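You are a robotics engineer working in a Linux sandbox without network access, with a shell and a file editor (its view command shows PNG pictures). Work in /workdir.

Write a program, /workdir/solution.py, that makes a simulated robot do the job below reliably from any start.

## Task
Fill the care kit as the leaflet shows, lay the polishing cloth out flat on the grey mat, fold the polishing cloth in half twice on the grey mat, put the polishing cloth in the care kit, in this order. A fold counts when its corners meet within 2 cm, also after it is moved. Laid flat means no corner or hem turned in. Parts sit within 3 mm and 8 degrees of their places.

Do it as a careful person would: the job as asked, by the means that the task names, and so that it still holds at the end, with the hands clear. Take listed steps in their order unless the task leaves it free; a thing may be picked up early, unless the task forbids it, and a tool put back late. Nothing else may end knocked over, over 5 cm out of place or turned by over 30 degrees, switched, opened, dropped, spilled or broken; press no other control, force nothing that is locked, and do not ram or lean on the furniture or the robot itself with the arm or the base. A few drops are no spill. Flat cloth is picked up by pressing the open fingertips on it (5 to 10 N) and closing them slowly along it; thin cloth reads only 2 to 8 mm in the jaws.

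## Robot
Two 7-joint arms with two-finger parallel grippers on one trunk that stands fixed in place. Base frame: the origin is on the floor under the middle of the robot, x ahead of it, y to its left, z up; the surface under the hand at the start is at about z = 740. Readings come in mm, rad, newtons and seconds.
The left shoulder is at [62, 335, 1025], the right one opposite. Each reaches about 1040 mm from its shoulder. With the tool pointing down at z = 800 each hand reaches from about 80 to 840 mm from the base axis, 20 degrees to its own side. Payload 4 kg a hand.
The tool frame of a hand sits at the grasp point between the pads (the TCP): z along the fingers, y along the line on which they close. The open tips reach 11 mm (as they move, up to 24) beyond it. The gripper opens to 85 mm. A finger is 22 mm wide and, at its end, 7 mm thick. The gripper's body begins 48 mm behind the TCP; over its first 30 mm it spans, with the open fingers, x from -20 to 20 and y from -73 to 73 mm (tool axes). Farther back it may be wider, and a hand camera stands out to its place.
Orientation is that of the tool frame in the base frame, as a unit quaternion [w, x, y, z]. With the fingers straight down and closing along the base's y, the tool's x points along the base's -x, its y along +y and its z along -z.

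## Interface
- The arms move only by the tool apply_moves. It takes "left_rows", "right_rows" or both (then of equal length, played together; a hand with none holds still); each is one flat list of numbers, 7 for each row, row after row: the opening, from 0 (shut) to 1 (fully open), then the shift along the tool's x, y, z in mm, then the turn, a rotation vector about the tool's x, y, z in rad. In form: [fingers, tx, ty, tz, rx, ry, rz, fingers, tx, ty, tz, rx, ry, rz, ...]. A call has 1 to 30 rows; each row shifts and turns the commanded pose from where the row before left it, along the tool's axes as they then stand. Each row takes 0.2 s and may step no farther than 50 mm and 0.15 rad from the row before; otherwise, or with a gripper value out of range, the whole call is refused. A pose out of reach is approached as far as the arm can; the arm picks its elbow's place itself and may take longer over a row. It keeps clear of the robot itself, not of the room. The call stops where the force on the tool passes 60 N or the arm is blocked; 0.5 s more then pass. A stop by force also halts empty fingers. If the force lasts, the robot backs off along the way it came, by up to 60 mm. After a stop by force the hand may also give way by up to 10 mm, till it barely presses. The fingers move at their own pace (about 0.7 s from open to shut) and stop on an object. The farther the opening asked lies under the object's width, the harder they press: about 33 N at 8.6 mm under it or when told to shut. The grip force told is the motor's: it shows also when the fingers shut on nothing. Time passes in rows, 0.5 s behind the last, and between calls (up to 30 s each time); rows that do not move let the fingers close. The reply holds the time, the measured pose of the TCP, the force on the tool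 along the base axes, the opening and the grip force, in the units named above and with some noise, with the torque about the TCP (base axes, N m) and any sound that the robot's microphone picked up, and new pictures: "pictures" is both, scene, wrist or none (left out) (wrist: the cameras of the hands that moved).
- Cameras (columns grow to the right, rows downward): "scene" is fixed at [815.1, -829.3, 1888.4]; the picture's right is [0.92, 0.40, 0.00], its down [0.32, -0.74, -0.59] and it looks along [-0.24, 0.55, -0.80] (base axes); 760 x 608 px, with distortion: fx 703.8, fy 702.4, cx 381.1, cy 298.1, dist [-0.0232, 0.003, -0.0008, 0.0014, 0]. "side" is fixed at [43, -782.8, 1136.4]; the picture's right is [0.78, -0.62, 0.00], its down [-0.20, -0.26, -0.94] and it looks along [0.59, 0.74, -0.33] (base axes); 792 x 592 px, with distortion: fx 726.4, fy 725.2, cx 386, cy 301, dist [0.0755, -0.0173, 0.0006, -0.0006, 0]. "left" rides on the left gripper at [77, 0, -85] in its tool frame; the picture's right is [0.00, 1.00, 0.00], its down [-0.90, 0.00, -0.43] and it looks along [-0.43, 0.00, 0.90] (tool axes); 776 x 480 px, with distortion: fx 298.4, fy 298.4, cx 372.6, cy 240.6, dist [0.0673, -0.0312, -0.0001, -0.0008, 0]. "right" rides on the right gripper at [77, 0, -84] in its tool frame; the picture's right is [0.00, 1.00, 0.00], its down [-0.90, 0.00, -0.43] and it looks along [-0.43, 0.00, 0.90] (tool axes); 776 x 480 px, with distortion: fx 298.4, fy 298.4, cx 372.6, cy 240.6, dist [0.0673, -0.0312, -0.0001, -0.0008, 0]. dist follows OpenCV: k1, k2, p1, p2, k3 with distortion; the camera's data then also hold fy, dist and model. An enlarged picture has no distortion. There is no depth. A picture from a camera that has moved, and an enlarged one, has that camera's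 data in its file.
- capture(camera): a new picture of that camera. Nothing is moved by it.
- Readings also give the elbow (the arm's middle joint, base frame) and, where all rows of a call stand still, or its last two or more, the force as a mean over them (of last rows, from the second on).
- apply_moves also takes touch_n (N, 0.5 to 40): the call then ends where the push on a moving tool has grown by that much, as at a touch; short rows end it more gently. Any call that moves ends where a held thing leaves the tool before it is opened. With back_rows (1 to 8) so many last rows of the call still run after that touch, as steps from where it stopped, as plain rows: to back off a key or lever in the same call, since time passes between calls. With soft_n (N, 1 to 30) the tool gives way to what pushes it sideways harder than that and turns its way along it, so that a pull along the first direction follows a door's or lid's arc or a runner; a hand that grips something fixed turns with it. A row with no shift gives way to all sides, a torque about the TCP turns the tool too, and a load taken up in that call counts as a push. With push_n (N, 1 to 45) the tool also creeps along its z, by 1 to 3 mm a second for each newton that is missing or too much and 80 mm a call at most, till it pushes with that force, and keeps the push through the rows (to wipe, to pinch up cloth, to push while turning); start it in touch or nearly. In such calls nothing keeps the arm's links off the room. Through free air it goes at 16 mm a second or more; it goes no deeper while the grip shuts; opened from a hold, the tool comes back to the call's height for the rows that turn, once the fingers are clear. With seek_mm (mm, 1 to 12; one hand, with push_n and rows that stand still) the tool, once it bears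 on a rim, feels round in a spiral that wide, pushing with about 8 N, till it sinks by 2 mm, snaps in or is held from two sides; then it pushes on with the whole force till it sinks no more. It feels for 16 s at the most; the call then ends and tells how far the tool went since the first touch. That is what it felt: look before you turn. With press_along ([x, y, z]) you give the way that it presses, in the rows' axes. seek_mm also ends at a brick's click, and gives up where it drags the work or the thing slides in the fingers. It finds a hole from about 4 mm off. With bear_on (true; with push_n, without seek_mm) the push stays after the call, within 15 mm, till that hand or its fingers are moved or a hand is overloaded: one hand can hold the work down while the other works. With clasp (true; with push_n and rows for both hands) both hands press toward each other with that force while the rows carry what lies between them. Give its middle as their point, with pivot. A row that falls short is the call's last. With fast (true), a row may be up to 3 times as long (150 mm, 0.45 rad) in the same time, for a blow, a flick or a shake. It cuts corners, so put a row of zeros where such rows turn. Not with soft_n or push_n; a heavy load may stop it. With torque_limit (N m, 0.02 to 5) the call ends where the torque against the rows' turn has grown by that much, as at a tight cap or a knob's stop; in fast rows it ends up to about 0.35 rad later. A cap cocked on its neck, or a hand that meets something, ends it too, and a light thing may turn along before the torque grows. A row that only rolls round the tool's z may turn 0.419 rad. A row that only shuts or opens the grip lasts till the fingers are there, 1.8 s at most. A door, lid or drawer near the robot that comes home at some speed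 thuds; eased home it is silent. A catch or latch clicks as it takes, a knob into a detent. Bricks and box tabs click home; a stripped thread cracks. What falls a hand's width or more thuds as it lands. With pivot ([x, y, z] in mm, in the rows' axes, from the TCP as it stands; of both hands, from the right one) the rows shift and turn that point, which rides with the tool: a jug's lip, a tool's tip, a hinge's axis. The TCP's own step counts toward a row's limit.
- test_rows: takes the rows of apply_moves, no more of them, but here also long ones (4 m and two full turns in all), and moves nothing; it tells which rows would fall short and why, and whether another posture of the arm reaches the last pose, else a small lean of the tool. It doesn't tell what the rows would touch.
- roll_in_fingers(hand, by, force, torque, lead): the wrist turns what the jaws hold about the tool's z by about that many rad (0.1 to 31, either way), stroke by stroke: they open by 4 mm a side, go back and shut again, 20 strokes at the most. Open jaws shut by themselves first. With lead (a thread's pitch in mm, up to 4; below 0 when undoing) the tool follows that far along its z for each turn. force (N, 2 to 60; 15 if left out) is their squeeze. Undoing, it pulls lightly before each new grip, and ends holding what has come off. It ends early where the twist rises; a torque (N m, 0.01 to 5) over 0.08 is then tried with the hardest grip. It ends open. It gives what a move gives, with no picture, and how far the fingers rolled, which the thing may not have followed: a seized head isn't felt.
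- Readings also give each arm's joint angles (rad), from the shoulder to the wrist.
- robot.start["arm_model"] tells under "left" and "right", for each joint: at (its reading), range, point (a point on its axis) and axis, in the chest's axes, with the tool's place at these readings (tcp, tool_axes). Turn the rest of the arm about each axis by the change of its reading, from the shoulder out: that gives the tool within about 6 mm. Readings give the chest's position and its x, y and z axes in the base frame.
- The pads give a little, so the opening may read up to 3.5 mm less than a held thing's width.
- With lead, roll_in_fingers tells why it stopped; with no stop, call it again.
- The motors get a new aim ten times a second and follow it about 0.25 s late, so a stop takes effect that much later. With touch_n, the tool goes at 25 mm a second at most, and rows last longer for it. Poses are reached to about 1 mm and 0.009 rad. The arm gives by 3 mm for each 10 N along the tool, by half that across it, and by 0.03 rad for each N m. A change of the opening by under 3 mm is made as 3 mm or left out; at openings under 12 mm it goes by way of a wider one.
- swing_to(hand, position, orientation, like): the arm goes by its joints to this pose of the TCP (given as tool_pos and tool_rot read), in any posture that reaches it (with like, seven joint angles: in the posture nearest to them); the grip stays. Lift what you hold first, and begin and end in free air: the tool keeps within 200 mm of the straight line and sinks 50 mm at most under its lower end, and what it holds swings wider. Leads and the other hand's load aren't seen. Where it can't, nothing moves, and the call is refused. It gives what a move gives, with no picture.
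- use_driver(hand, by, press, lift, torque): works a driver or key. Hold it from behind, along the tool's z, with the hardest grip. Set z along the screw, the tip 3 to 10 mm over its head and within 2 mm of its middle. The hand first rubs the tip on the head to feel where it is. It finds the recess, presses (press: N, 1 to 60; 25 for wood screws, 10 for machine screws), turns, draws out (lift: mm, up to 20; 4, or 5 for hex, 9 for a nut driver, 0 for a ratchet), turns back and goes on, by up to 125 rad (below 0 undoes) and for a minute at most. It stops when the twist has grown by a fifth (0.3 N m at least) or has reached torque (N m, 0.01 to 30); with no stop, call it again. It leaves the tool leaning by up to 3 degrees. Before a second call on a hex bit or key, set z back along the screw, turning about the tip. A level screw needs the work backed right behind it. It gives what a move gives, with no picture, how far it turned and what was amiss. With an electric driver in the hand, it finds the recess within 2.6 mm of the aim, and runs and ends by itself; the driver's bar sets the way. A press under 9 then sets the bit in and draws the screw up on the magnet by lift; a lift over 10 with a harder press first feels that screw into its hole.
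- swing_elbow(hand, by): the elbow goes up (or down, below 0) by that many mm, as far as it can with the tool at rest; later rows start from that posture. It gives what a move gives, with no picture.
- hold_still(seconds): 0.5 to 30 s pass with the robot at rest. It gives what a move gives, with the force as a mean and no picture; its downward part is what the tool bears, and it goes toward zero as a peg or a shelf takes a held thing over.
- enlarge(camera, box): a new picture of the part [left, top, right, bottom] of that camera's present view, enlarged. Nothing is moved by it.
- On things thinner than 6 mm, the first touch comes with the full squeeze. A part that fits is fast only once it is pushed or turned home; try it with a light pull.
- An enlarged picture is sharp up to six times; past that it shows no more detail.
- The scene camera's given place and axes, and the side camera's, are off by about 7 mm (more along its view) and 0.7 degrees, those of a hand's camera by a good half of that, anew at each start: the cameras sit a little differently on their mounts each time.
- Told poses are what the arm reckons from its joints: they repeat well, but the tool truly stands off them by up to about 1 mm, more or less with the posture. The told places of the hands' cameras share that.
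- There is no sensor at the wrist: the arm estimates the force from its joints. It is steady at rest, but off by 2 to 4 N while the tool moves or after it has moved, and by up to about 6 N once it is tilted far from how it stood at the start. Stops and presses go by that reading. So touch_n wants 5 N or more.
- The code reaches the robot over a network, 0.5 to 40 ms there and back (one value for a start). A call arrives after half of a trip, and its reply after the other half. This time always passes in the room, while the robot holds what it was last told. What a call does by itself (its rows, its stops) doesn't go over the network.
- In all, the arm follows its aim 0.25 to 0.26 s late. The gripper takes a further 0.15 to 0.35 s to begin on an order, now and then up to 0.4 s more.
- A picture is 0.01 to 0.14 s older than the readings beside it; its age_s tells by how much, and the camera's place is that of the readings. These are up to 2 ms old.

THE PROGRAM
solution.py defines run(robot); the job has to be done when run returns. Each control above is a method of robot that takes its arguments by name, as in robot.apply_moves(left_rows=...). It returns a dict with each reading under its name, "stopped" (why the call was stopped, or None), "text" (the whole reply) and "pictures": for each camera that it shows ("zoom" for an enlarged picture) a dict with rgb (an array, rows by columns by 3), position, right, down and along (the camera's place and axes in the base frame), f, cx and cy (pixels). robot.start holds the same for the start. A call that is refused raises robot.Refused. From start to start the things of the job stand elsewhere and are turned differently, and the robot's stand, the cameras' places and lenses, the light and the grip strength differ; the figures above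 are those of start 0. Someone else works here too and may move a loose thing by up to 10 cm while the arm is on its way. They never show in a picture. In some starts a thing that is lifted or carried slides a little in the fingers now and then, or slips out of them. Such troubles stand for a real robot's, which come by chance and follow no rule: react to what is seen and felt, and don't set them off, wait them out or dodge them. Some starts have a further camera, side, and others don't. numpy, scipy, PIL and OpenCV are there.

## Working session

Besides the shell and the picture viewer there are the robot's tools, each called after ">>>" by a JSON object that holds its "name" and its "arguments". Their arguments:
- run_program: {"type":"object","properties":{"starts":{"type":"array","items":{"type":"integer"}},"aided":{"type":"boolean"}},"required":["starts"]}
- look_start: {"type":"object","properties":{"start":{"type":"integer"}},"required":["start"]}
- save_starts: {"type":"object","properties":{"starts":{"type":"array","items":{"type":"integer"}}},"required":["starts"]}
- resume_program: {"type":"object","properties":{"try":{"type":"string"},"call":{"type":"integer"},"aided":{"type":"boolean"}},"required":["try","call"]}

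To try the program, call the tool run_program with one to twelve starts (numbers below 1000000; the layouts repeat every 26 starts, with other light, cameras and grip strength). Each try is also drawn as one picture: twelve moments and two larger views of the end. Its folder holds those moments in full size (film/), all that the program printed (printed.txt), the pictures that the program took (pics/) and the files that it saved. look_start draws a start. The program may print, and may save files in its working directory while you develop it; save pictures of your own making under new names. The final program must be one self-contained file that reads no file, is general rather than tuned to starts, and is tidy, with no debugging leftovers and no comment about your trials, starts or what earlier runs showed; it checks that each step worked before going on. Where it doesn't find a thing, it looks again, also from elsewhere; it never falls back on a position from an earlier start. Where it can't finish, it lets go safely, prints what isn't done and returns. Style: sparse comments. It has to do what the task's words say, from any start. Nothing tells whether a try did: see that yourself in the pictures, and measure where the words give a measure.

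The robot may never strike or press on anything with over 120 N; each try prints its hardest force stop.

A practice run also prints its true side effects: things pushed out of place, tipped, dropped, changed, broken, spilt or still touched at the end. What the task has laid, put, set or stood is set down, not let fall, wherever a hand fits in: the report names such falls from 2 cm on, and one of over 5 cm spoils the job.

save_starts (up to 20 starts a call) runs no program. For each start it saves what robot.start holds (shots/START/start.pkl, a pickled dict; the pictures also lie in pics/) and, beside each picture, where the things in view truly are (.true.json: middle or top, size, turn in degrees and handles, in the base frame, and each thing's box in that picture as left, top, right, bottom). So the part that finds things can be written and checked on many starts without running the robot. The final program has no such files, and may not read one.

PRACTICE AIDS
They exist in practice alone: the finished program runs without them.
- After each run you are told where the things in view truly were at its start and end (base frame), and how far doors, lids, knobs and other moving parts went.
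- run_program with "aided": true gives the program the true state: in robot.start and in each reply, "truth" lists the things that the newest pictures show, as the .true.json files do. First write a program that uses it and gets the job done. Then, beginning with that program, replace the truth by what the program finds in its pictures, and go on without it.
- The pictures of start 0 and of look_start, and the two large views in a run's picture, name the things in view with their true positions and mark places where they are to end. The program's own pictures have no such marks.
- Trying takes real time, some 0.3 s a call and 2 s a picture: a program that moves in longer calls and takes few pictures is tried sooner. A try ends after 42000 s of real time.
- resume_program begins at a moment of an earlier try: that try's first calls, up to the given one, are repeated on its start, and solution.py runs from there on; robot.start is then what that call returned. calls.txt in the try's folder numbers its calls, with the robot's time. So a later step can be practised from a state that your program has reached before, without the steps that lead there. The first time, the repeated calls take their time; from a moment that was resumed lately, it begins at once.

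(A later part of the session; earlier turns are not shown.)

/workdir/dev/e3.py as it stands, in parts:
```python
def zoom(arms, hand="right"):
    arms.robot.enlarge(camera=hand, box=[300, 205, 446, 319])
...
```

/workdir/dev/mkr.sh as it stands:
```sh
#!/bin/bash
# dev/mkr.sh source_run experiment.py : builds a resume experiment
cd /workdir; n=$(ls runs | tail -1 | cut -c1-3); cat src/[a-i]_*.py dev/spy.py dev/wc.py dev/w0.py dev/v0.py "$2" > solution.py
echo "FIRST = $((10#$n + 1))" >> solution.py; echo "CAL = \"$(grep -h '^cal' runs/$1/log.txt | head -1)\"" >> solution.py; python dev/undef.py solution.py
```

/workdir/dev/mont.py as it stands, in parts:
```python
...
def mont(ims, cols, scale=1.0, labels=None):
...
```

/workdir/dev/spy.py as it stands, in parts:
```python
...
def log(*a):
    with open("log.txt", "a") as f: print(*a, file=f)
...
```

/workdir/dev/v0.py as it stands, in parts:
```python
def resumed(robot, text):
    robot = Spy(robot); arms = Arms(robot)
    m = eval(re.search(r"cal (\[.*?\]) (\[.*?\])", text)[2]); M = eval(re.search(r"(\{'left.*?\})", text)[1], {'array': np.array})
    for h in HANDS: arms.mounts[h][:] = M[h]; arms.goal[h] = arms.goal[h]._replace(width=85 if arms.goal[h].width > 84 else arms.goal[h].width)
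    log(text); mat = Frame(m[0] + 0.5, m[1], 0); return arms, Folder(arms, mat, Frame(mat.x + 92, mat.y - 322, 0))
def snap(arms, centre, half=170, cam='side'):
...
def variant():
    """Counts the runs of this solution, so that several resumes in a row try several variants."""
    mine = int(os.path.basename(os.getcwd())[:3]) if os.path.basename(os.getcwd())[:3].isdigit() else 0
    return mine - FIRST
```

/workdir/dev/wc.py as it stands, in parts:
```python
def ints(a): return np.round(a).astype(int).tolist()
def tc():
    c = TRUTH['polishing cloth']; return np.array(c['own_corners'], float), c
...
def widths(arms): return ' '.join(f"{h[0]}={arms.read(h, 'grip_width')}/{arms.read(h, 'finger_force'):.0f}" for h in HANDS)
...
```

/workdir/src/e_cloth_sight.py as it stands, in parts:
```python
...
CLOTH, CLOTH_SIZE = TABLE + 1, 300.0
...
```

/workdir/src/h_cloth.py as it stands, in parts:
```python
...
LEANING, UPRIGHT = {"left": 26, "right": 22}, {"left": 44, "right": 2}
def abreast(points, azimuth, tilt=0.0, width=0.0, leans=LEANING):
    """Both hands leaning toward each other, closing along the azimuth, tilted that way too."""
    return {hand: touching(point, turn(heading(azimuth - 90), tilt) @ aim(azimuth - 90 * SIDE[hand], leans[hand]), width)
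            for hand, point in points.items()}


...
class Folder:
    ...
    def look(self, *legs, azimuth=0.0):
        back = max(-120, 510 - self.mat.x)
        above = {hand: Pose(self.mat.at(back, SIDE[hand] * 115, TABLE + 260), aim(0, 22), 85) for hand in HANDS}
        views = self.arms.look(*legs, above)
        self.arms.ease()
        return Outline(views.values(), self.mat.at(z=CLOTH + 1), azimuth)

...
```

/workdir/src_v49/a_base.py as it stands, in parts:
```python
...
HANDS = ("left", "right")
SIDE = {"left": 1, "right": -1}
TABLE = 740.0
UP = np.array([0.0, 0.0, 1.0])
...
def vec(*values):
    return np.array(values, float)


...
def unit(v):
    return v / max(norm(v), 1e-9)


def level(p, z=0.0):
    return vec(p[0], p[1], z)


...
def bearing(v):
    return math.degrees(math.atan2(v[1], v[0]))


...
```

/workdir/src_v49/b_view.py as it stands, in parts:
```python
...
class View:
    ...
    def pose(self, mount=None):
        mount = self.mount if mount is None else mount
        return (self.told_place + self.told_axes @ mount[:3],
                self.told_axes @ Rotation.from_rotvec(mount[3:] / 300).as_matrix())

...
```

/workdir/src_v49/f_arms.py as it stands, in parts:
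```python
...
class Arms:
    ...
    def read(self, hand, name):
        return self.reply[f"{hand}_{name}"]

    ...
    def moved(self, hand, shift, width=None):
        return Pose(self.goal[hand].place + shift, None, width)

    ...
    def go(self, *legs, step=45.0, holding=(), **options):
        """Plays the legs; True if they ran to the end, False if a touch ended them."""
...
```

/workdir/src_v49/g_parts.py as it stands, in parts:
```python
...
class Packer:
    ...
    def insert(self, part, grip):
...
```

View /workdir/view/z.png

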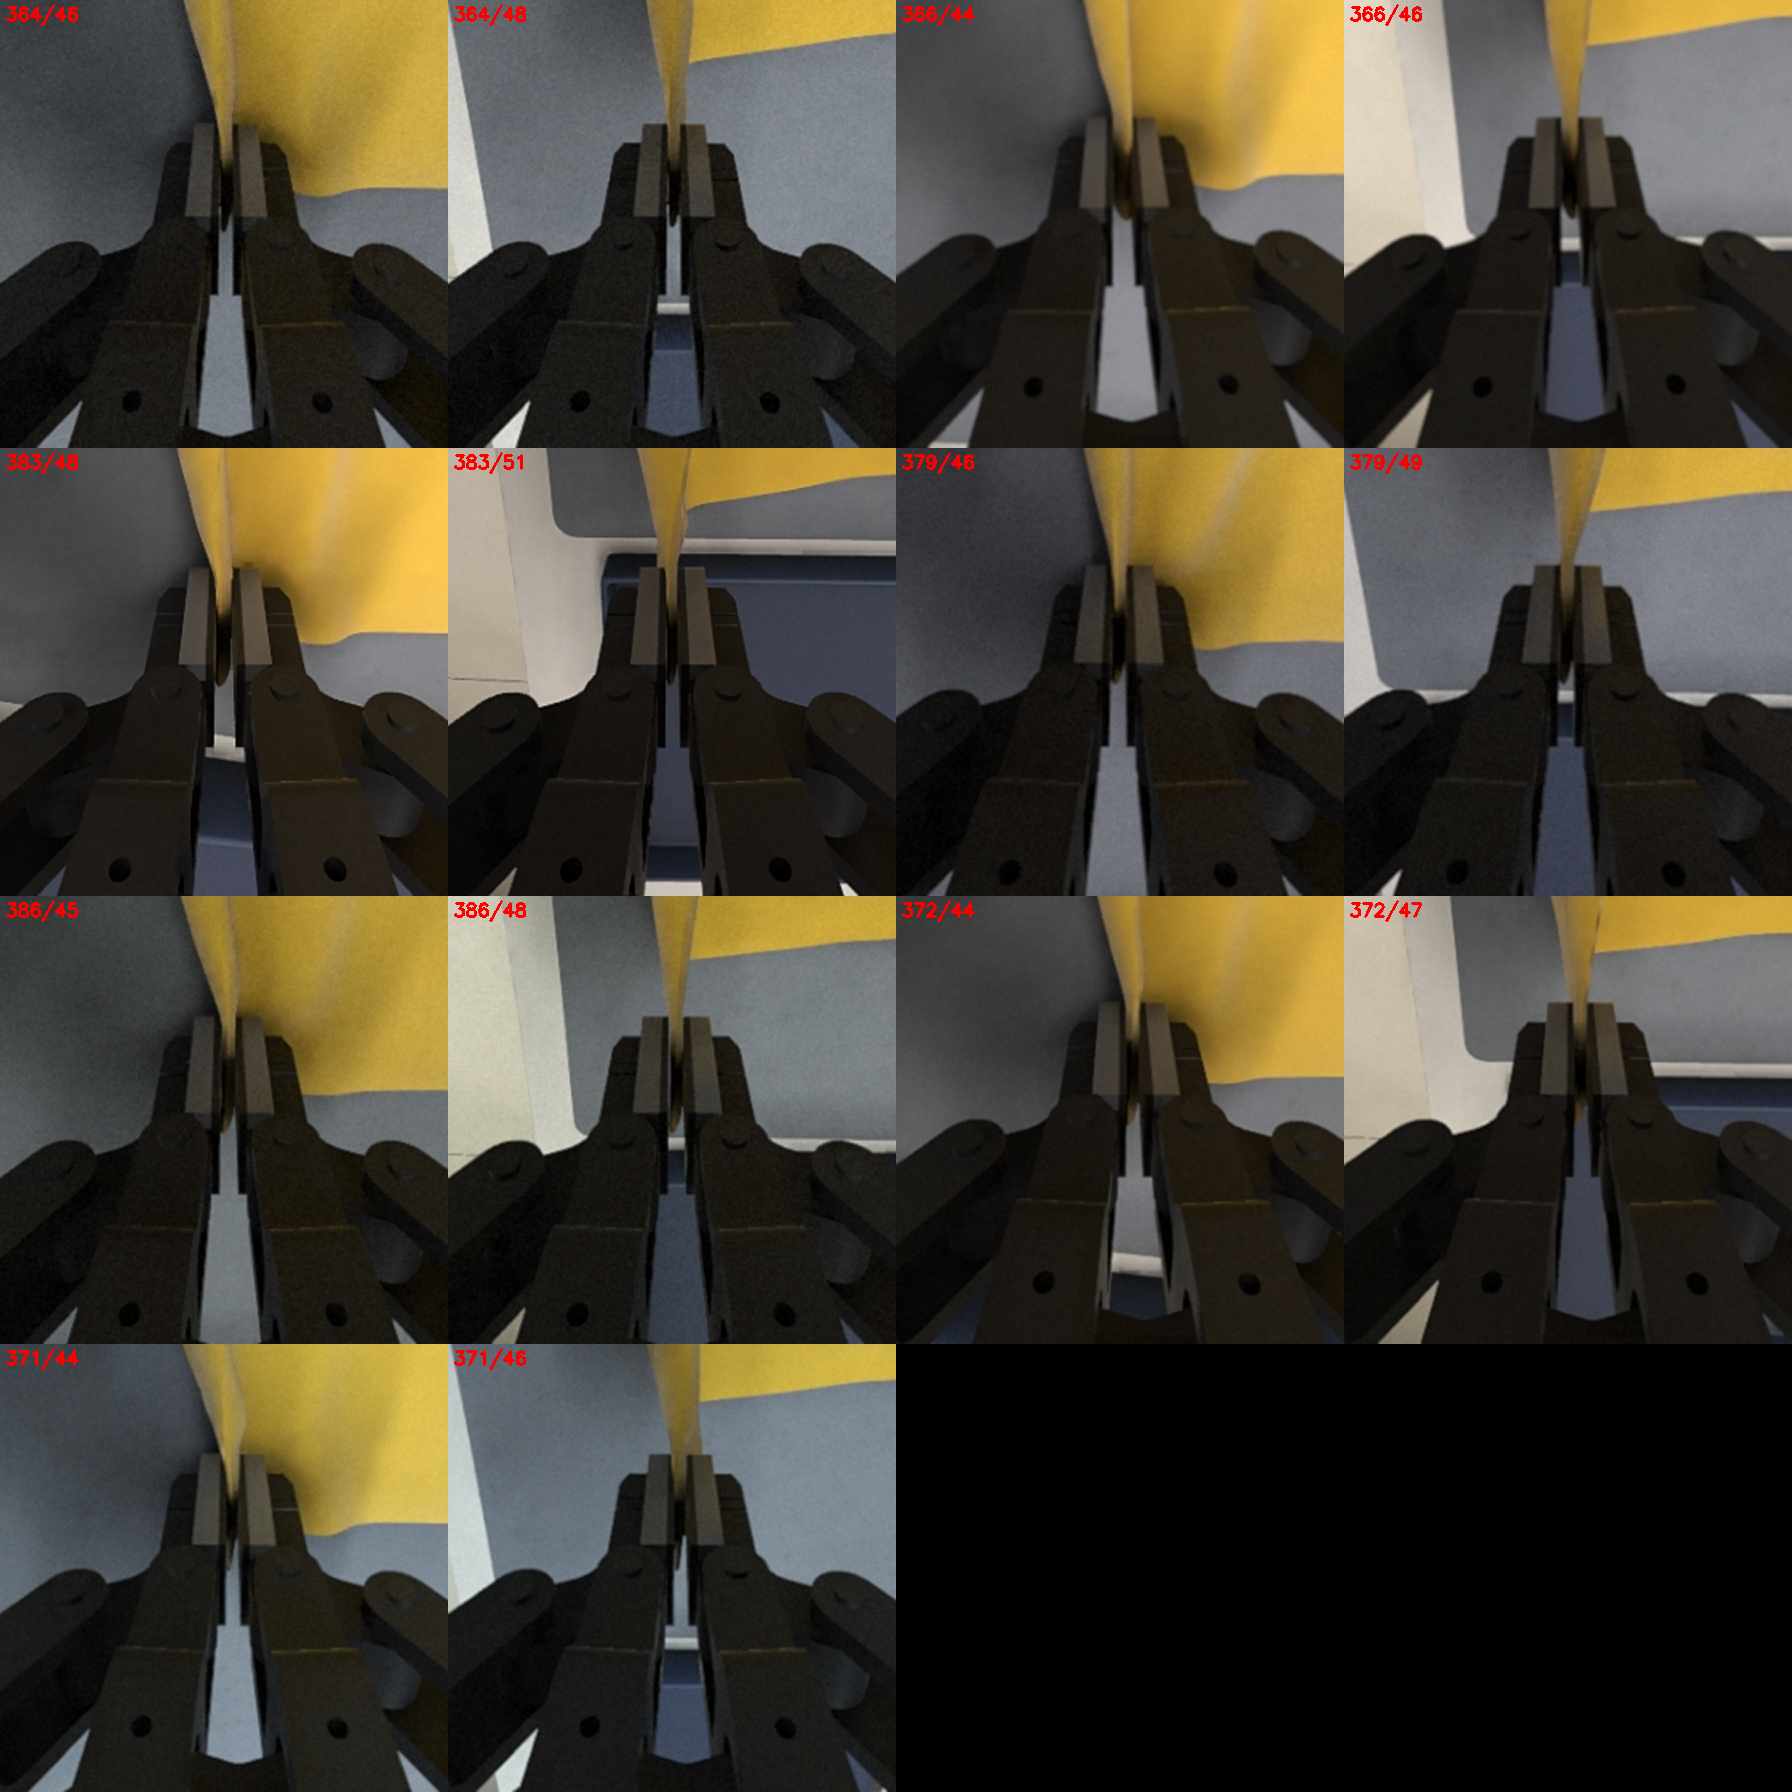

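```bash
cd /workdir && nproc && free -g | head -2; for r in $(ls runs | grep "^02[34]"); do echo "== $r"; awk '/fold_twice/{f=1} f' runs/$r/log.txt | grep -v "^    <" | head -6 | cut -c1-170; done 2>/dev/null | head -120
```

```text
2
               total        used        free      shared  buff/cache   available
Mem:               3           0           3           0           0           3
== 023_start130
[25] t=91.3 fold_twice
   pinch 42 l=3.2/7 r=27.2/1
    tent l=3.2/7 r=26.7/0 ten 0.0 [[469, -96, 741], [478, -102, 741], [728, -4, 743], [729, -11, 741]]
   overhang [123, 135] true far up/low [121, 122] near up/low [121, 136]
    hang l=3.2/6 r=3.2/3 ten 0.8 [[607, -65, 742], [603, -81, 766], [628, -66, 770], [623, -68, 765]]
  [34] see A=0.257 L=[142, 144, 168, 128] tips=[101, 117, 95, 108] T [[701, -63], [673, -81], [679, -74], [679, -79]] open=0.27 top=765 max=33
== 023_start131
== 023_start132
[25] t=85.5 fold_twice
   pinch 42 l=4.3/11 r=20.3/0
    tent l=2.9/6 r=20.3/0 ten 0.5 [[522, -85, 741], [520, -84, 742], [774, 9, 746], [778, 4, 741]]
   overhang [130, 126] true far up/low [127, 129] near up/low [121, 127]
    hang l=2.9/5 r=3.2/8 ten 0.9 [[665, -58, 751], [643, -72, 766], [667, -46, 760], [661, -50, 757]]
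  [34] see A=0.253 L=[147, 144, 153, 152] tips=[107, 110, 92, 110] T [[693, -77], [677, -84], [686, -66], [688, -70]] open=0.27 top=760 max=20
== 023_start133
== 023_start134
[29] t=102.2 fold_twice
   pinch 42 l=3.0/5 r=33.4/0
    tent l=3.0/4 r=33.1/0 ten 0.4 [[465, -91, 741], [468, -90, 742], [728, 8, 742], [730, 6, 741]]
   overhang [131, 139] true far up/low [123, 131] near up/low [132, 140]
    hang l=3.0/4 r=6.8/15 ten 1.5 [[521, -11, 741], [601, -70, 760], [617, -68, 771], [631, 23, 741]]
  [38] see A=0.289 L=[149, 147, 133, 176] tips=[95, 108, 118, 110] T [[632, 49], [686, -63], [673, -81], [672, 24]] open=0.3 top=784 max=136
== 023_start135
[26] t=79.8 fold_twice
   pinch 42 l=3.6/5 r=20.9/0
    tent l=1.9/28 r=20.9/0 ten -0.1 [[464, -93, 741], [471, -91, 742], [720, -6, 744], [727, -5, 741]]
   overhang [131, 129] true far up/low [119, 130] near up/low [121, 130]
    hang l=1.9/27 r=3.1/4 ten -0.4 [[604, -74, 747], [597, -70, 763], [629, -57, 768], [626, -57, 755]]
  [35] see A=0.248 L=[143, 140, 159, 147] tips=[100, 97, 94] T [[697, -76], [680, -78], [681, -70], [691, -70]] open=0.26 top=764 max=17
== 023_start136
[24] t=84.5 fold_twice
   pinch 42 l=2.7/5 r=27.4/0
    tent l=2.7/5 r=27.4/0 ten 1.2 [[468, -84, 741], [470, -85, 742], [721, 6, 744], [725, 2, 741]]
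   overhang [121, 124] true far up/low [119, 122] near up/low [120, 127]
    hang l=2.7/4 r=2.7/40 ten 2.9 [[603, -64, 757], [569, -67, 770], [626, -51, 774], [619, -52, 767]]
  [33] see A=0.250 L=[149, 145, 150, 154] tips=[100, 91, 93, 102] T [[684, -89], [655, -69], [678, -73], [680, -78]] open=0.27 top=754 max=35
== 023_start138
== 023_start141
[27] t=86.7 fold_twice
   pinch 42 l=2.0/26 r=22.1/0
    tent l=2.0/26 r=21.8/0 ten -1.4 [[516, -90, 741], [528, -96, 741], [775, 6, 744], [774, -6, 741]]
   overhang [126, 139] true far up/low [124, 122] near up/low [131, 141]
    hang l=2.0/26 r=7.1/10 ten 2.5 [[656, -61, 741], [641, -69, 761], [689, -60, 777], [678, -60, 762]]
  [36] see A=0.262 L=[140, 146, 167, 138] tips=[95, 98, 110, 116] T [[707, -65], [687, -79], [677, -80], [687, -75]] open=0.28 top=764 max=34
== 023_start145
[27] t=90.6 fold_twice
   pinch 42 l=3.2/5 r=26.5/1
    tent l=2.8/5 r=28.8/0 ten -0.4 [[420, -88, 741], [418, -87, 742], [672, 10, 743], [677, 7, 741]]
   overhang [130, 134] true far up/low [123, 131] near up/low [132, 130]
    hang l=2.8/4 r=6.0/17 ten 1.6 [[541, -60, 749], [535, -63, 757], [575, -52, 771], [552, -59, 750]]
  [36] see A=0.252 L=[149, 147, 152, 128] tips=[92, 112, 79, 114, 121] T [[682, -66], [674, -68], [663, -77], [681, -70]] open=0.27 top=763 max=22
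== 023_start149
[25] t=108.3 fold_twice
   pinch 42 l=4.0/11 r=34.0/0
    tent l=2.4/5 r=33.5/0 ten 0.3 [[513, -63, 741], [509, -60, 741], [773, 31, 748], [776, 29, 741]]
   overhang [127, 134] true far up/low [122, 124] near up/low [134, 135]
    hang l=2.4/5 r=7.2/20 ten 2.9 [[650, -45, 748], [630, -53, 763], [680, -39, 775], [675, -43, 759]]
  [34] see A=0.262 L=[132, 148, 159, 142] tips=[92, 121, 124, 115, 126] T [[698, -71], [686, -75], [674, -83], [686, -79]] open=0.28 top=760 max=27
== 023_start152
[29] t=102.1 fold_twice
   pinch 42 l=3.2/6 r=20.4/0
    tent l=2.8/5 r=20.0/0 ten 0.1 [[522, -93, 741], [521, -91, 742], [772, 8, 753], [773, 9, 742]]
   overhang [128, 129] true far up/low [121, 129] near up/low [127, 130]
    hang l=2.8/5 r=3.6/5 ten 0.5 [[659, -72, 754], [620, -83, 770], [674, -49, 765], [650, -53, 756]]
  [38] see A=0.254 L=[145, 144, 153, 160] tips=[100, 82, 94, 116] T [[688, -86], [665, -74], [682, -68], [688, -67]] open=0.27 top=756 max=26
== 024_start156
== 024_start157
[27] t=107.5 fold_twice
   pinch 42 l=2.9/8 r=2.9/3
   overhang [149, 150] true far up/low [134, 147] near up/low [128, 149]
    hang l=2.4/6 r=2.9/3 ten -1.5 [[632, -30, 741], [665, -66, 755], [687, -35, 753], [702, 11, 741]]
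   swing r True 4.9s [ 1.   0.5  0.9  1.6 -0.4  0.9 -0.1] [-0.   0.5 -0.8  1.5  0.7  1.  -0.9]
  [36] see A=0.308 L=[151, 146, 136, 189] tips=[100, 97, 93, 87, 108] T [[724, 116], [737, 21], [723, 38], [698, 131]] open=0.32 top=768 max=117
== 024_start158
[27] t=104.8 fold_twice
   pinch 50 l=4.3/21 r=3.2/21
   overhang [135, 128] true far up/low [130, 129] near up/low [118, 128]
    hang l=2.3/20 r=3.2/21 ten 0.5 [[593, -59, 753], [586, -61, 764], [611, -44, 745], [600, -60, 749]]
   swing r True 4.8s [ 1.1  0.4  0.8  1.7 -0.2  0.8 -0.2] [-0.   0.4 -0.8  1.7  0.7  0.9 -1. ]
  [36] see A=0.254 L=[153, 146, 150, 150] tips=[107, 96, 108, 97] T [[687, 31], [680, 24], [681, 45], [690, 32]] open=0.27 top=767 max=21
== 024_start159
[26] t=101.1 fold_twice
   pinch 50 l=2.1/43 r=2.9/5
   overhang [145, 151] true far up/low [124, 143] near up/low [132, 152]
    hang l=2.1/43 r=2.9/5 ten 0.3 [[616, -30, 741], [672, -65, 755], [687, -31, 755], [691, 12, 741]]
   swing r True 5.0s [ 1.   0.5  0.9  1.5 -0.4  0.9 -0. ] [-0.   0.5 -0.7  1.5  0.7  1.  -0.9]
  [35] see A=0.297 L=[150, 147, 137, 185] tips=[120, 96, 85, 110] T [[685, 95], [739, 18], [720, 42], [696, 108]] open=0.31 top=772 max=100
== 024_start160
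[28] t=99.9 fold_twice
   pinch 42 l=2.1/27 r=2.7/5
   overhang [147, 139] true far up/low [127, 144] near up/low [129, 139]
    hang l=2.1/27 r=2.7/4 ten 1.4 [[500, 10, 741], [545, -65, 756], [582, -45, 756], [609, 57, 741]]
   swing l True 2.1s [-0.4  0.7 -1.5  1.8  1.1  1.2 -1.3] [-0.2  0.4 -0.9  1.8  0.7  0.9 -1. ]
   swing r True 6.2s [ 1.4  0.5  1.1  1.7 -0.4  0.9 -0.2] [-0.   0.5 -1.   1.7  0.9  1.1 -1.3]
== 024_start161
[27] t=103.0 fold_twice
   pinch 42 l=3.2/6 r=1.6/43
   overhang [145, 148] true far up/low [133, 142] near up/low [130, 150]
    hang l=2.0/43 r=1.6/43 ten 0.8 [[533, -29, 741], [550, -64, 760], [586, -29, 751], [604, 1, 741]]
   swing l True 2.6s [-0.4  0.7 -1.5  1.8  1.1  1.3 -1.4] [-0.1  0.3 -0.8  1.8  0.6  0.9 -0.9]
   swing r True 6.8s [ 1.4  0.5  1.1  1.7 -0.4  0.9 -0.2] [-0.   0.5 -1.   1.7  0.8  1.1 -1.3]
== 024_start162
[25] t=103.1 fold_twice
   pinch 50 l=2.3/22 r=5.3/5
   overhang [146, 131] true far up/low [135, 146] near up/low [122, 130]
    hang l=2.3/23 r=2.1/23 ten -0.4 [[564, -59, 747], [565, -63, 757], [598, -14, 742], [602, -17, 741]]
   swing r True 4.8s [ 1.1  0.3  0.8  1.8 -0.1  0.8 -0.4] [-0.1  0.4 -0.8  1.8  0.7  0.9 -1. ]
  [34] see A=0.272 L=[139, 150, 138, 168] tips=[101, 99, 121, 99, 97] T [[691, 34], [689, 21], [679, 64], [688, 67]] open=0.29 top=764 max=46
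== 024_start164
== 024_start167
[27] t=92.4 fold_twice
   pinch 42 l=3.6/7 r=7.9/16
   overhang [141, 136] true far up/low [138, 134] near up/low [121, 136]
    hang l=2.5/4 r=7.9/15 ten 1.6 [[628, -60, 741], [610, -71, 764], [636, -26, 750], [630, -47, 749]]
   swing l True 2.5s [-0.4  0.8 -1.5  1.7  1.1  1.3 -1.3] [-0.1  0.4 -0.8  1.7  0.6  0.9 -0.9]
   swing r True 6.3s [ 1.3  0.6  1.1  1.6 -0.5  0.9 -0.1] [-0.   0.6 -1.   1.6  0.9  1.1 -1.2]
== 024_start171
== 024_start175
== 024_start178
```

```bash
cd /workdir && for r in $(ls runs | grep "^0\(2[5-9]\|3\|4[012]\)"); do echo "== $r"; grep -v "^    <" runs/$r/log.txt | tail -n +2 | cut -c1-150 | head -7; done 2>/dev/null | head -150
```

```text
== 025_start157
/workdir/runs/025_start157 0
  [1] see A=0.488 L=[300, 149, 299, 144] tips=[94, 85, 100, 96] T [[563, -110], [563, -107], [844, -2], [842, -5]] open=0.51 top=752 max=301
edge [np.float64(0.0), np.float64(1.0), np.float64(-0.5)]
edge [np.float64(-10.0), np.float64(-10.0), np.float64(-11.0)] T [[565, -103], [566, -99], [840, 9], [838, 6]] open=0.51 top=750 max=297
[4] t=116.5 pulled | l p=[659.5, 82.8, 764.9] F=[1.0, -1.4, 3.0] w=49.6 gf=0.6 | r p=[712.7, -85.3, 788.8] F=[0.8, -2.0, -0.3] w=49.6 gf=0.0
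   pinch 50 l=4.0/7 r=1.9/26
   overhang [145, 147] true far up/low [131, 144] near up/low [120, 146]
== 026_start157
/workdir/runs/026_start157 0
  [1] see A=0.488 L=[300, 149, 298, 144] tips=[85, 100, 96, 95] T [[563, -110], [563, -107], [844, -2], [842, -5]] open=0.51 top=752 max=301
frame Frame(x=np.float64(704.2984831540435), y=np.float64(-57.36432769177698), yaw=18.60080164536173) {'right': 13.0, 'left': np.float64(130.669210185
 [-149.8   -2. ]
 [ 150.1    7.9]
 [ 147.2    5.7]]
[3] t=114.5 down | l p=[523.5, 31.8, 764.9] F=[-0.5, 1.7, 2.5] w=38.1 gf=0.1 | r p=[562.5, -89.7, 763.9] F=[-2.3, -1.4, 2.9] w=38.4 gf=1.0
== 027_start157
/workdir/runs/027_start157 0
  [1] see A=0.488 L=[300, 149, 299, 144] tips=[85, 100, 96, 94] T [[563, -110], [563, -107], [844, -2], [842, -5]] open=0.51 top=752 max=301
[3] t=115.7 shut | l p=[539.6, 28.6, 767.3] F=[-1.7, -0.7, 4.5] w=4.8 gf=4.7 | r p=[577.5, -88.8, 767.2] F=[-3.8, -2.0, 5.0] w=1.3 gf=25.7
[5] t=117.7 up | l p=[550.9, 34.0, 816.4] F=[0.4, 0.8, 0.0] w=0.0 gf=20.9 | r p=[587.3, -86.3, 815.5] F=[0.6, -1.1, -0.8] w=1.3 gf=25.6
[[574, -109, 742], [593, -96, 798], [844, -2, 743], [842, -5, 741]] [587.6 -86.5 815.8]
== 028_start157
/workdir/runs/028_start157 0
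  [1] see A=0.488 L=[300, 149, 299, 144] tips=[85, 100, 96, 94] T [[563, -110], [563, -107], [844, -2], [842, -5]] open=0.51 top=752 max=301
[3] t=116.3 shut | l p=[545.0, 39.4, 765.4] F=[-0.2, 0.9, 2.5] w=1.6 gf=25.5 | r p=[584.4, -82.1, 765.0] F=[-3.1, -0.1, 3.6] w=5.1 gf=6.5
[4] t=117.8 up | l p=[555.4, 43.0, 813.7] F=[1.4, 0.6, -1.9] w=1.6 gf=26.0 | r p=[594.2, -80.3, 813.5] F=[-1.2, -0.9, 0.2] w=5.1 gf=6.8
[[602, -96, 792], [600, -94, 794], [844, -2, 744], [841, -5, 741]] [594.1 -80.7 813.5]
dragged [[434, -75, 823], [433, -72, 825], [680, -48, 744], [677, -50, 741]]
turn [[529, -75, 865], [529, -73, 867], [680, -48, 744], [677, -50, 741]]
== 029_start157
/workdir/runs/029_start157 1
  [1] see A=0.488 L=[300, 149, 298, 144] tips=[85, 100, 96, 95] T [[563, -110], [563, -107], [844, -2], [842, -5]] open=0.51 top=752 max=301
[3] t=117.1 shut | l p=[552.0, 40.1, 766.2] F=[-2.5, 0.2, 3.9] w=3.5 gf=2.8 | r p=[591.2, -78.9, 766.3] F=[-3.5, -0.6, 3.7] w=4.8 gf=6.4
[4] t=118.6 up | l p=[563.6, 44.3, 814.3] F=[0.4, 1.5, -1.1] w=1.9 gf=26.0 | r p=[601.3, -76.8, 814.5] F=[-1.2, -1.3, -1.7] w=4.8 gf=6.5
[[608, -90, 795], [604, -84, 798], [844, -2, 744], [842, -5, 741]] [601.9 -78.1 814.5]
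dragged [[434, -71, 827], [433, -65, 830], [673, -63, 744], [670, -65, 741]]
turn [[530, -72, 869], [529, -65, 872], [673, -63, 744], [670, -65, 741]]
== 030_start157
/workdir/runs/030_start157 0
  [1] see A=0.488 L=[300, 149, 298, 144] tips=[85, 100, 96, 95] T [[563, -110], [563, -107], [844, -2], [842, -5]] open=0.51 top=752 max=301
[1] t=108.4 fold_twice
   pinch 41 l=1.6/26 r=4.5/4
    beneath 0.43 l=1.6/26 r=1.9/26 [[559, -90, 741], [609, -84, 800], [842, -2, 744], [841, -4, 741]]
    tail Frame(x=np.float64(681.0), y=np.float64(-32.0), yaw=-0.3951370425074856) [[682. 113. 742.]
 [681. -32. 742.]] 1.0 -4.2 145.0 60.02783966980907 l=1.6/26 r=1.9/26 [[482, 87, 728], [530, -45, 874], [683, -31, 744], [681, -33, 741]]
== 031_start157
/workdir/runs/031_start157 1
  [1] see A=0.488 L=[300, 149, 298, 144] tips=[85, 100, 96, 95] T [[563, -110], [563, -107], [844, -2], [842, -5]] open=0.51 top=752 max=301
[1] t=108.4 fold_twice
   pinch 38 l=4.5/6 r=4.0/3
    beneath 0.42 l=1.3/26 r=1.6/26 [[559, -94, 743], [606, -80, 796], [844, -2, 743], [842, -5, 741]]
    tail Frame(x=np.float64(694.0), y=np.float64(-50.0), yaw=-3.179830119864235) [[702.  94. 742.]
 [694. -50. 742.]] 0.8 -4.7 144.8 60.02783966980907 l=1.3/26 r=1.6/26 [[481, 72, 725], [530, -40, 870], [696, -50, 743], [693, -52, 741]]
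== 032_start157
/workdir/runs/032_start157 0
  [1] see A=0.488 L=[300, 149, 298, 144] tips=[85, 100, 96, 95] T [[563, -110], [563, -107], [844, -2], [842, -5]] open=0.51 top=752 max=301
[3] t=114.9 down | r p=[564.7, -92.3, 764.1] F=[-1.2, -1.6, 3.6] w=40.3 gf=0.8
[5] t=115.9 w | r p=[566.7, -91.5, 764.8] F=[-3.6, -3.2, 5.4] w=32.0 gf=2.0
[7] t=116.8 w | r p=[570.8, -90.4, 765.7] F=[-5.0, -2.2, 5.3] w=22.7 gf=1.8
[9] t=118.2 w | r p=[574.6, -89.1, 765.9] F=[-4.1, -1.8, 5.4] w=13.1 gf=1.2
[11] t=119.8 shut | r p=[582.2, -86.4, 765.7] F=[-0.6, -2.0, 2.8] w=1.6 gf=9.2
== 033_start157
/workdir/runs/033_start157 1
  [1] see A=0.488 L=[300, 149, 298, 144] tips=[85, 100, 96, 95] T [[563, -110], [563, -107], [844, -2], [842, -5]] open=0.51 top=752 max=301
[3] t=114.9 down | r p=[568.8, -91.0, 762.6] F=[-1.2, -2.0, 3.9] w=48.8 gf=1.3
[5] t=116.0 w | r p=[573.7, -89.2, 764.4] F=[-3.4, -3.4, 6.0] w=35.2 gf=1.4
[7] t=117.2 w | r p=[579.3, -87.3, 765.5] F=[-4.7, -2.3, 7.6] w=21.1 gf=1.5
[9] t=118.6 w | r p=[582.6, -86.2, 765.6] F=[-3.6, -4.2, 8.6] w=12.5 gf=2.2
[11] t=120.0 shut | r p=[589.9, -84.0, 765.3] F=[-1.9, -2.7, 3.3] w=7.7 gf=12.3
== 034_start157
/workdir/runs/034_start157 0
  [1] see A=0.488 L=[300, 149, 298, 144] tips=[85, 100, 96, 95] T [[563, -110], [563, -107], [844, -2], [842, -5]] open=0.51 top=752 max=301
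[3] t=117.2 w | r p=[592.4, -83.1, 765.4] F=[-3.7, -2.5, 5.3] w=12.0 gf=0.7
[5] t=118.6 shut | r p=[599.2, -79.8, 766.4] F=[-4.0, -0.5, 9.5] w=4.0 gf=24.0
[7] t=120.8 again | r p=[599.3, -79.4, 767.9] F=[-0.3, 0.0, 0.9] w=3.2 gf=25.9
[9] t=121.9 up | r p=[599.0, -80.9, 787.0] F=[2.0, -1.5, -2.1] w=3.2 gf=25.9
[[607, -98, 763], [605, -95, 765], [843, -3, 744], [842, -5, 741]]
== 035_start157
/workdir/runs/035_start157 1
  [1] see A=0.488 L=[300, 149, 298, 144] tips=[85, 100, 96, 95] T [[563, -110], [563, -107], [844, -2], [842, -5]] open=0.51 top=752 max=301
[3] t=116.1 w | r p=[573.0, -89.3, 765.5] F=[-4.4, -2.6, 6.6] w=11.5 gf=0.3
[5] t=117.6 shut | r p=[580.2, -86.7, 765.5] F=[-2.5, -2.6, 6.2] w=5.1 gf=9.7
[7] t=124.6 again | r p=[579.5, -87.0, 766.8] F=[-0.9, -2.8, 0.3] w=4.0 gf=4.2
[9] t=125.7 up | r p=[579.7, -87.6, 786.7] F=[0.0, -1.7, -2.3] w=3.5 gf=3.2
[[585, -104, 762], [584, -100, 766], [843, -3, 744], [841, -5, 741]]
== 036_start157
/workdir/runs/036_start157 2
  [1] see A=0.488 L=[300, 149, 298, 144] tips=[85, 100, 96, 95] T [[563, -110], [563, -107], [844, -2], [842, -5]] open=0.51 top=752 max=301
[3] t=115.7 w | r p=[575.0, -82.9, 765.6] F=[-3.0, -5.8, 5.9] w=12.8 gf=1.5
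[5] t=117.1 shut | r p=[579.2, -73.7, 765.3] F=[-1.5, -2.7, 5.1] w=2.9 gf=3.1
[7] t=119.5 again | r p=[579.1, -73.0, 765.6] F=[-0.5, -3.2, 1.7] w=1.9 gf=25.7
[9] t=120.6 up | r p=[577.9, -74.9, 787.1] F=[-1.3, -0.1, -0.5] w=1.9 gf=25.8
[[578, -73, 768], [581, -74, 768], [844, -2, 743], [842, -5, 741]]
== 037_start157
/workdir/runs/037_start157 3
  [1] see A=0.488 L=[300, 149, 298, 144] tips=[85, 100, 96, 95] T [[563, -110], [563, -107], [844, -2], [842, -5]] open=0.51 top=752 max=301
[3] t=115.1 w | r p=[570.7, -92.5, 765.5] F=[-4.1, -5.7, 7.1] w=12.0 gf=1.3
[5] t=116.5 shut | r p=[574.9, -83.9, 765.4] F=[-1.2, -2.5, 6.4] w=4.0 gf=2.5
[7] t=119.8 again | r p=[575.1, -83.8, 765.8] F=[0.5, -0.3, -0.4] w=1.9 gf=26.0
[9] t=121.0 up | r p=[573.5, -84.0, 786.8] F=[-0.3, -0.1, -0.7] w=1.9 gf=26.6
[[575, -83, 766], [573, -83, 776], [842, -3, 744], [840, -5, 741]]
== 038_start157
/workdir/runs/038_start157 0
  [1] see A=0.488 L=[300, 149, 298, 144] tips=[85, 100, 96, 95] T [[563, -110], [563, -107], [844, -2], [842, -5]] open=0.51 top=752 max=301
[1] t=108.4 fold_twice
   pinch 58.0 l=3.5/4 r=6.1/6
    beneath 0.00 l=3.2/4 r=3.2/26 [[620, -91, 788], [619, -88, 790], [842, -3, 744], [841, -5, 741]]
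    tail [680. -52.  -2.] l=3.2/4 r=3.2/26 [[530, -57, 853], [529, -53, 855], [682, -48, 744], [680, -49, 741]]
    open l=56.0/0 r=56.0/0 [[653, -53, 762], [663, -50, 765], [683, -48, 745], [681, -49, 741]]
== 039_start157
/workdir/runs/039_start157 1
  [1] see A=0.488 L=[300, 149, 298, 144] tips=[85, 99, 96, 95] T [[563, -110], [563, -107], [844, -2], [842, -5]] open=0.51 top=752 max=301
[1] t=108.4 fold_twice
   pinch 48.76955262170047 l=3.5/5 r=1.9/26
    beneath 0.00 l=2.9/4 r=1.9/26 [[592, -69, 793], [593, -70, 794], [841, 1, 744], [838, -2, 741]]
    tail [682. -51.  -3.] l=2.9/3 r=1.9/26 [[530, -25, 857], [530, -26, 858], [684, -46, 743], [681, -48, 741]]
    open l=56.8/0 r=56.0/0 [[672, -28, 756], [670, -30, 754], [685, -47, 746], [681, -49, 741]]
== 040_start157
/workdir/runs/040_start157 0
{'sweep': 58}
  [1] see A=0.488 L=[300, 149, 298, 144] tips=[85, 100, 96, 95] T [[563, -110], [563, -107], [844, -2], [842, -5]] open=0.51 top=752 max=301
[1] t=108.4 fold_twice
   pinch 58.0 l=2.9/26 r=3.5/26
    beneath 0.00 l=2.4/26 r=3.2/26 [[620, -91, 788], [619, -89, 790], [842, -2, 744], [840, -5, 741]]
    tail [680. -52.  -1.] l=2.4/26 r=3.2/26 [[530, -57, 853], [529, -54, 855], [682, -47, 744], [679, -49, 741]]
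== 041_start157
/workdir/runs/041_start157 1
{'stop': -20}
  [1] see A=0.488 L=[300, 149, 298, 144] tips=[85, 99, 96, 95] T [[563, -110], [563, -107], [844, -2], [842, -5]] open=0.51 top=752 max=301
[1] t=108.4 fold_twice
   pinch 58.0 l=4.0/2 r=3.5/26
    beneath 0.00 l=2.4/26 r=3.2/26 [[621, -91, 789], [620, -88, 790], [842, -3, 744], [840, -5, 741]]
    tail [679. -51.  -1.] l=2.4/26 r=3.2/26 [[529, -56, 853], [529, -53, 855], [681, -46, 744], [678, -47, 741]]
== 042_start157
/workdir/runs/042_start157 2
{'iron': -1.5, 'stop': -3}
  [1] see A=0.488 L=[300, 149, 298, 144] tips=[85, 100, 96, 95] T [[563, -110], [563, -107], [844, -2], [842, -5]] open=0.51 top=752 max=301
[1] t=108.4 fold_twice
   pinch 58.0 l=4.5/3 r=3.2/26
    beneath 0.00 l=4.0/3 r=3.2/26 [[621, -90, 788], [619, -88, 790], [842, -1, 744], [840, -4, 741]]
    tail [680. -51.  -1.] l=2.9/26 r=3.2/26 [[530, -56, 853], [529, -53, 855], [681, -47, 744], [678, -49, 741]]
```

```bash
cd /workdir && for r in 038 039 040 041 042; do echo "== $r"; grep -v "^    <" runs/${r}_start157/log.txt | tail -n +6 | cut -c1-170; ls runs/${r}_start157/pics | grep -c zoom; done; python - <<'E'
import sys,cv2,glob; sys.path.insert(0,'dev'); from mont import mont
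fs=[f for r in ('040','042') for f in sorted(glob.glob(f'runs/{r}_start157/pics/*zoom.png'))]
ims=[cv2.resize(cv2.imread(f),(600,468),interpolation=cv2.INTER_AREA) for f in fs]
cv2.imwrite('view/z.png',mont(ims,3,1.0,[f[5:8]+'/'+f[-12:-9] for f in fs]))
E
```

```text
== 038
    beneath 0.00 l=3.2/4 r=3.2/26 [[620, -91, 788], [619, -88, 790], [842, -3, 744], [841, -5, 741]]
    tail [680. -52.  -2.] l=3.2/4 r=3.2/26 [[530, -57, 853], [529, -53, 855], [682, -48, 744], [680, -49, 741]]
    open l=56.0/0 r=56.0/0 [[653, -53, 762], [663, -50, 765], [683, -48, 745], [681, -49, 741]]
  [10] see A=0.259 L=[154, 147, 150, 147] tips=[108, 93, 99, 112] T [[706, -54], [711, -54], [684, -49], [681, -49]] open=0.27 top=759 max=30
[[706, -54, 759], [711, -54, 741], [684, -49, 743], [681, -49, 741]]
[12] t=135.3 stow
   pinch 60 l=7.7/11 r=4.0/27
    plough l=7.7/12 r=4.0/26 [[711, -58, 756], [717, -52, 742], [689, -49, 743], [686, -50, 741]]
    hang l=7.7/11 r=4.0/26 [[645, -61, 774], [636, -56, 769], [633, -50, 794], [628, -50, 797]]
  [22] see A=0.248 L=[141, 155, 143, 154] tips=[98, 76, 95, 110] T [[730, -407], [733, -404], [706, -406], [702, -405]] open=0.25 top=769 max=31
[[730, -407, 759], [733, -404, 746], [706, -406, 749], [702, -405, 746]]
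4
== 039
    beneath 0.00 l=2.9/4 r=1.9/26 [[592, -69, 793], [593, -70, 794], [841, 1, 744], [838, -2, 741]]
    tail [682. -51.  -3.] l=2.9/3 r=1.9/26 [[530, -25, 857], [530, -26, 858], [684, -46, 743], [681, -48, 741]]
    open l=56.8/0 r=56.0/0 [[672, -28, 756], [670, -30, 754], [685, -47, 746], [681, -49, 741]]
   swing l True 8.6s [ 1.2  0.7  1.2  1.5  2.5 -1.  -3.1] [ 0.   0.6 -0.7  1.5  0.7  1.  -1. ]
  [11] see A=0.246 L=[134, 148, 146, 140] tips=[107, 112, 122, 114] T [[713, -46], [707, -50], [689, -49], [683, -49]] open=0.26 top=762 max=30
[[713, -46, 750], [707, -50, 749], [689, -49, 743], [683, -49, 741]]
[13] t=143.9 stow
   pinch 50 l=6.1/11 r=8.3/13
    plough l=6.1/11 r=8.3/13 [[721, -48, 751], [720, -45, 747], [701, -46, 742], [696, -47, 741]]
    hang l=3.2/26 r=8.0/12 [[659, -29, 769], [654, -21, 770], [636, -16, 774], [617, -12, 776]]
  [23] see A=0.249 L=[132, 155, 149, 154] tips=[106, 87, 109, 108] T [[745, -398], [742, -395], [733, -397], [731, -395]] open=0.25 top=771 max=14
[[745, -398, 758], [742, -395, 752], [733, -397, 747], [731, -395, 746]]
4
== 040
   pinch 58.0 l=2.9/26 r=3.5/26
    beneath 0.00 l=2.4/26 r=3.2/26 [[620, -91, 788], [619, -89, 790], [842, -2, 744], [840, -5, 741]]
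    tail [680. -52.  -1.] l=2.4/26 r=3.2/26 [[530, -57, 853], [529, -54, 855], [682, -47, 744], [679, -49, 741]]
    open l=56.3/0 r=56.0/0 [[651, -46, 761], [657, -42, 764], [683, -47, 745], [680, -49, 741]]
   swing l True 8.6s [ 1.2  0.7  1.2  1.5  2.5 -1.  -3.1] [ 0.   0.6 -0.7  1.5  0.7  1.  -1. ]
  [10] see A=0.253 L=[151, 150, 141, 143] tips=[112, 114, 109, 101] T [[670, -45], [686, -42], [683, -48], [680, -49]] open=0.26 top=765 max=16
[[670, -45, 765], [686, -42, 747], [683, -48, 745], [680, -49, 741]]
2
== 041
   pinch 58.0 l=4.0/2 r=3.5/26
    beneath 0.00 l=2.4/26 r=3.2/26 [[621, -91, 789], [620, -88, 790], [842, -3, 744], [840, -5, 741]]
    tail [679. -51.  -1.] l=2.4/26 r=3.2/26 [[529, -56, 853], [529, -53, 855], [681, -46, 744], [678, -47, 741]]
    open l=56.3/0 r=56.0/0 [[622, -45, 755], [624, -42, 756], [681, -48, 744], [677, -49, 741]]
  [9] see A=0.269 L=[159, 149, 153, 143] tips=[113, 97, 98, 110] T [[672, -44], [667, -42], [685, -48], [678, -49]] open=0.27 top=756 max=19
[[672, -44, 753], [667, -42, 745], [685, -48, 745], [678, -49, 741]]
2
== 042
   pinch 58.0 l=4.5/3 r=3.2/26
    beneath 0.00 l=4.0/3 r=3.2/26 [[621, -90, 788], [619, -88, 790], [842, -1, 744], [840, -4, 741]]
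    tail [680. -51.  -1.] l=2.9/26 r=3.2/26 [[530, -56, 853], [529, -53, 855], [681, -47, 744], [678, -49, 741]]
    open l=56.3/0 r=56.0/0 [[644, -45, 760], [652, -42, 764], [682, -47, 745], [678, -49, 741]]
  [9] see A=0.257 L=[154, 151, 145, 144] tips=[110, 98, 95, 107] T [[679, -45], [678, -43], [682, -47], [679, -49]] open=0.27 top=755 max=6
[[679, -45, 749], [678, -43, 747], [682, -47, 745], [679, -49, 741]]
2
```

View /workdir/view/z.png

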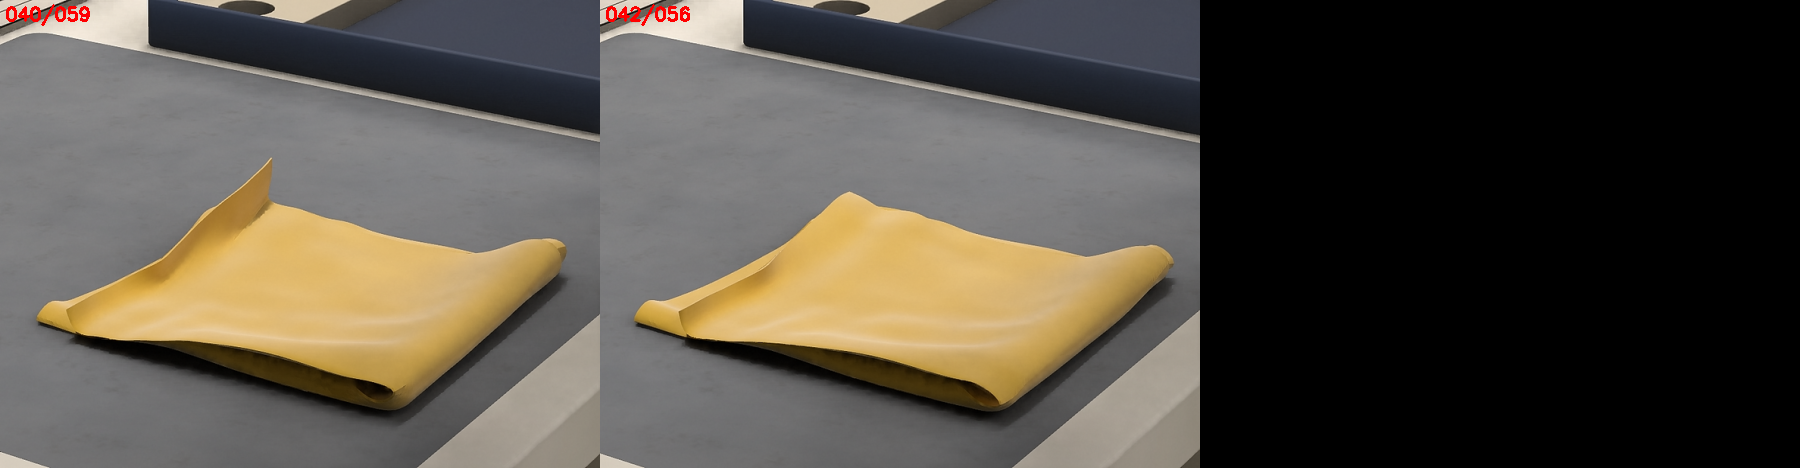

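```bash
cd /workdir && cat dev/v0.py && cat > dev/e6.py <<'E'
def tell(f, tag, centre=None, half=100):
    if centre is not None: snap(f.arms, centre, half)
    log('   ', tag, widths(f.arms), [f.arms.read(h, 'contact_force') for h in HANDS], ints(tc()[0]))
def run(robot):
    arms, f = resumed(robot, CAL); log(os.getcwd(), variant())
    base = {h: arms.pose(h) for h in HANDS}; way = unit(level(base['right'].axes[:, 1])); way *= np.sign(way[0]); az = bearing(way)
    ref = abreast({h: np.zeros(3) for h in HANDS}, az, 0, 0, UPRIGHT)
    pins = {h: level(base[h].place - ref[h].place, CLOTH) for h in HANDS}; log(pins, az)
    for h in HANDS: arms.goal[h] = arms.goal[h]._replace(width=0)
    C = level(pins['right'], TABLE + 15) + vec(0, 60, 0)
    back, depth = [(22, 0.5), (22, 2.5), (30, 0.5)][variant() % 3]
    def at(x, z, w, hands=HANDS): return abreast({h: pins[h] + way * (x + w / 2) + UP * z for h in hands}, az, 0, w, UPRIGHT)
    tell(f, 'held', C)
    arms.go(*(at(-w / 8, 7, w) for w in (0, 14, 28, 42, 56, 56))); tell(f, 'open', C)
    arms.go({**at(-7, 62, 56), 'step': 20}, {**at(-back, 62, 0), 'rows': 3}, at(-back, 62, 0), at(-back, 62, 0)); tell(f, 'up', C)
    arms.go(at(-back, 20, 0), {**at(-back, depth, 0), 'step': 8}, at(-back, depth, 0)); tell(f, 'down', C)
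    arms.go(*(at(-back, depth, w) for w in np.arange(5, 46, 5))); tell(f, 'half', C)
    arms.go(*(at(-back, depth, w) for w in np.arange(50, 86, 5)), at(-back, depth, 85)); tell(f, 'wide', C)
    arms.go({**at(-back, 25, 85), 'step': 10}, at(-back, 90, 85)); tell(f, 'off', C)
    f.look({hand: arms.moved(hand, vec(0, SIDE[hand] * 40, 40)) for hand in HANDS}); tell(f, 'end', C)
E
dev/mkr.sh 050_start364 dev/e6.py; sed -n 28,38p runs/050_start364/calls.txt
```

```text
def resumed(robot, text):
    robot = Spy(robot); arms = Arms(robot)
    m = eval(re.search(r"cal (\[.*?\]) (\[.*?\])", text)[2]); M = eval(re.search(r"(\{'left.*?\})", text)[1], {'array': np.array})
    for h in HANDS: arms.mounts[h][:] = M[h]; arms.goal[h] = arms.goal[h]._replace(width=85 if arms.goal[h].width > 84 else arms.goal[h].width)
    log(text); mat = Frame(m[0] + 0.5, m[1], 0); return arms, Folder(arms, mat, Frame(mat.x + 92, mat.y - 322, 0))
def snap(arms, centre, half=170, cam='side'):
    if cam not in CAMS:
        try: CAMS[cam] = arms.robot.capture(camera=cam)['pictures'][cam]
        except Exception: CAMS[cam] = None
    c = CAMS[cam]
    if c is None: return
    d = centre - c["position"]; z = d @ c["along"]; u, v = c["cx"] + c["f"] * d @ c["right"] / z, c["cy"] + c["f"] * d @ c["down"] / z
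    k = half * c["f"] / z; H, W = c["rgb"].shape[:2]
    arms.robot.enlarge(camera=cam, box=[int(max(0, u - k)), int(max(0, v - k * .78)), int(min(W, u + k)), int(min(H, v + k * .78))])
CAMS = {}
def variant():
    """Counts the runs of this solution, so that several resumes in a row try several variants."""
    mine = int(os.path.basename(os.getcwd())[:3]) if os.path.basename(os.getcwd())[:3].isdigit() else 0
    return mine - FIRST
28 108.5 s apply_moves
29 110.2 s apply_moves
30 113.3 s apply_moves
31 114.2 s apply_moves
32 115.8 s apply_moves
33 118.9 s apply_moves
34 121.7 s apply_moves
35 126.1 s apply_moves
36 130.2 s apply_moves
37 134.2 s apply_moves
38 143.4 s swing_to
```

>>> {"name": "resume_program", "arguments": {"try": "050_start364", "call": 34, "aided": true}}

```text
start 364: the program ran to its end; ended at 147 s after 17 calls; force stops 0; side effects: none; picture: runs/051_start364/film.png
truly, at the start (base frame, mm): link tube middle [605.0, 358.0, 769.0], turned -48.0 degrees; cleaner bottle middle [671.0, 206.0, 776.0], turned 177.0 degrees; polish tin middle [589.0, 259.0, 754.0], turned 154.0 degrees; black loupe middle [766.0, 289.0, 757.0], turned -10.0 degrees; polishing cloth middle [627.0, -71.0, 748.0], its own corners [[506.0, -50.0, 741.0], [457.0, -130.0, 749.0], [724.0, -157.0, 741.0], [728.0, 84.0, 742.0]], 44% lying open; grey mat top [615.0, -60.0, 740.0], turned -90.0 degrees; care kit top [557.0, -382.0, 745.0], turned -90.0 degrees; care kit middle [595.0, -382.0, 753.0], turned -90.0 degrees; care kit leaflet middle [884.0, -69.0, 873.0], turned -89.0 degrees
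truly, at the end (base frame, mm): link tube middle [605.0, 358.0, 769.0], turned -48.0 degrees; cleaner bottle middle [673.0, 213.0, 776.0], turned 163.0 degrees; polish tin middle [589.0, 259.0, 754.0], turned 154.0 degrees; black loupe middle [766.0, 289.0, 757.0], turned -10.0 degrees; polishing cloth middle [605.0, -1.0, 744.0], its own corners [[684.0, -77.0, 744.0], [683.0, -74.0, 741.0], [674.0, -69.0, 741.0], [679.0, -59.0, 741.0]], 26% lying open; grey mat top [615.0, -60.0, 740.0], turned -90.0 degrees; care kit top [557.0, -382.0, 745.0], turned -90.0 degrees; care kit middle [595.0, -382.0, 753.0], turned -90.0 degrees; care kit leaflet middle [884.0, -69.0, 873.0], turned -89.0 degrees
```

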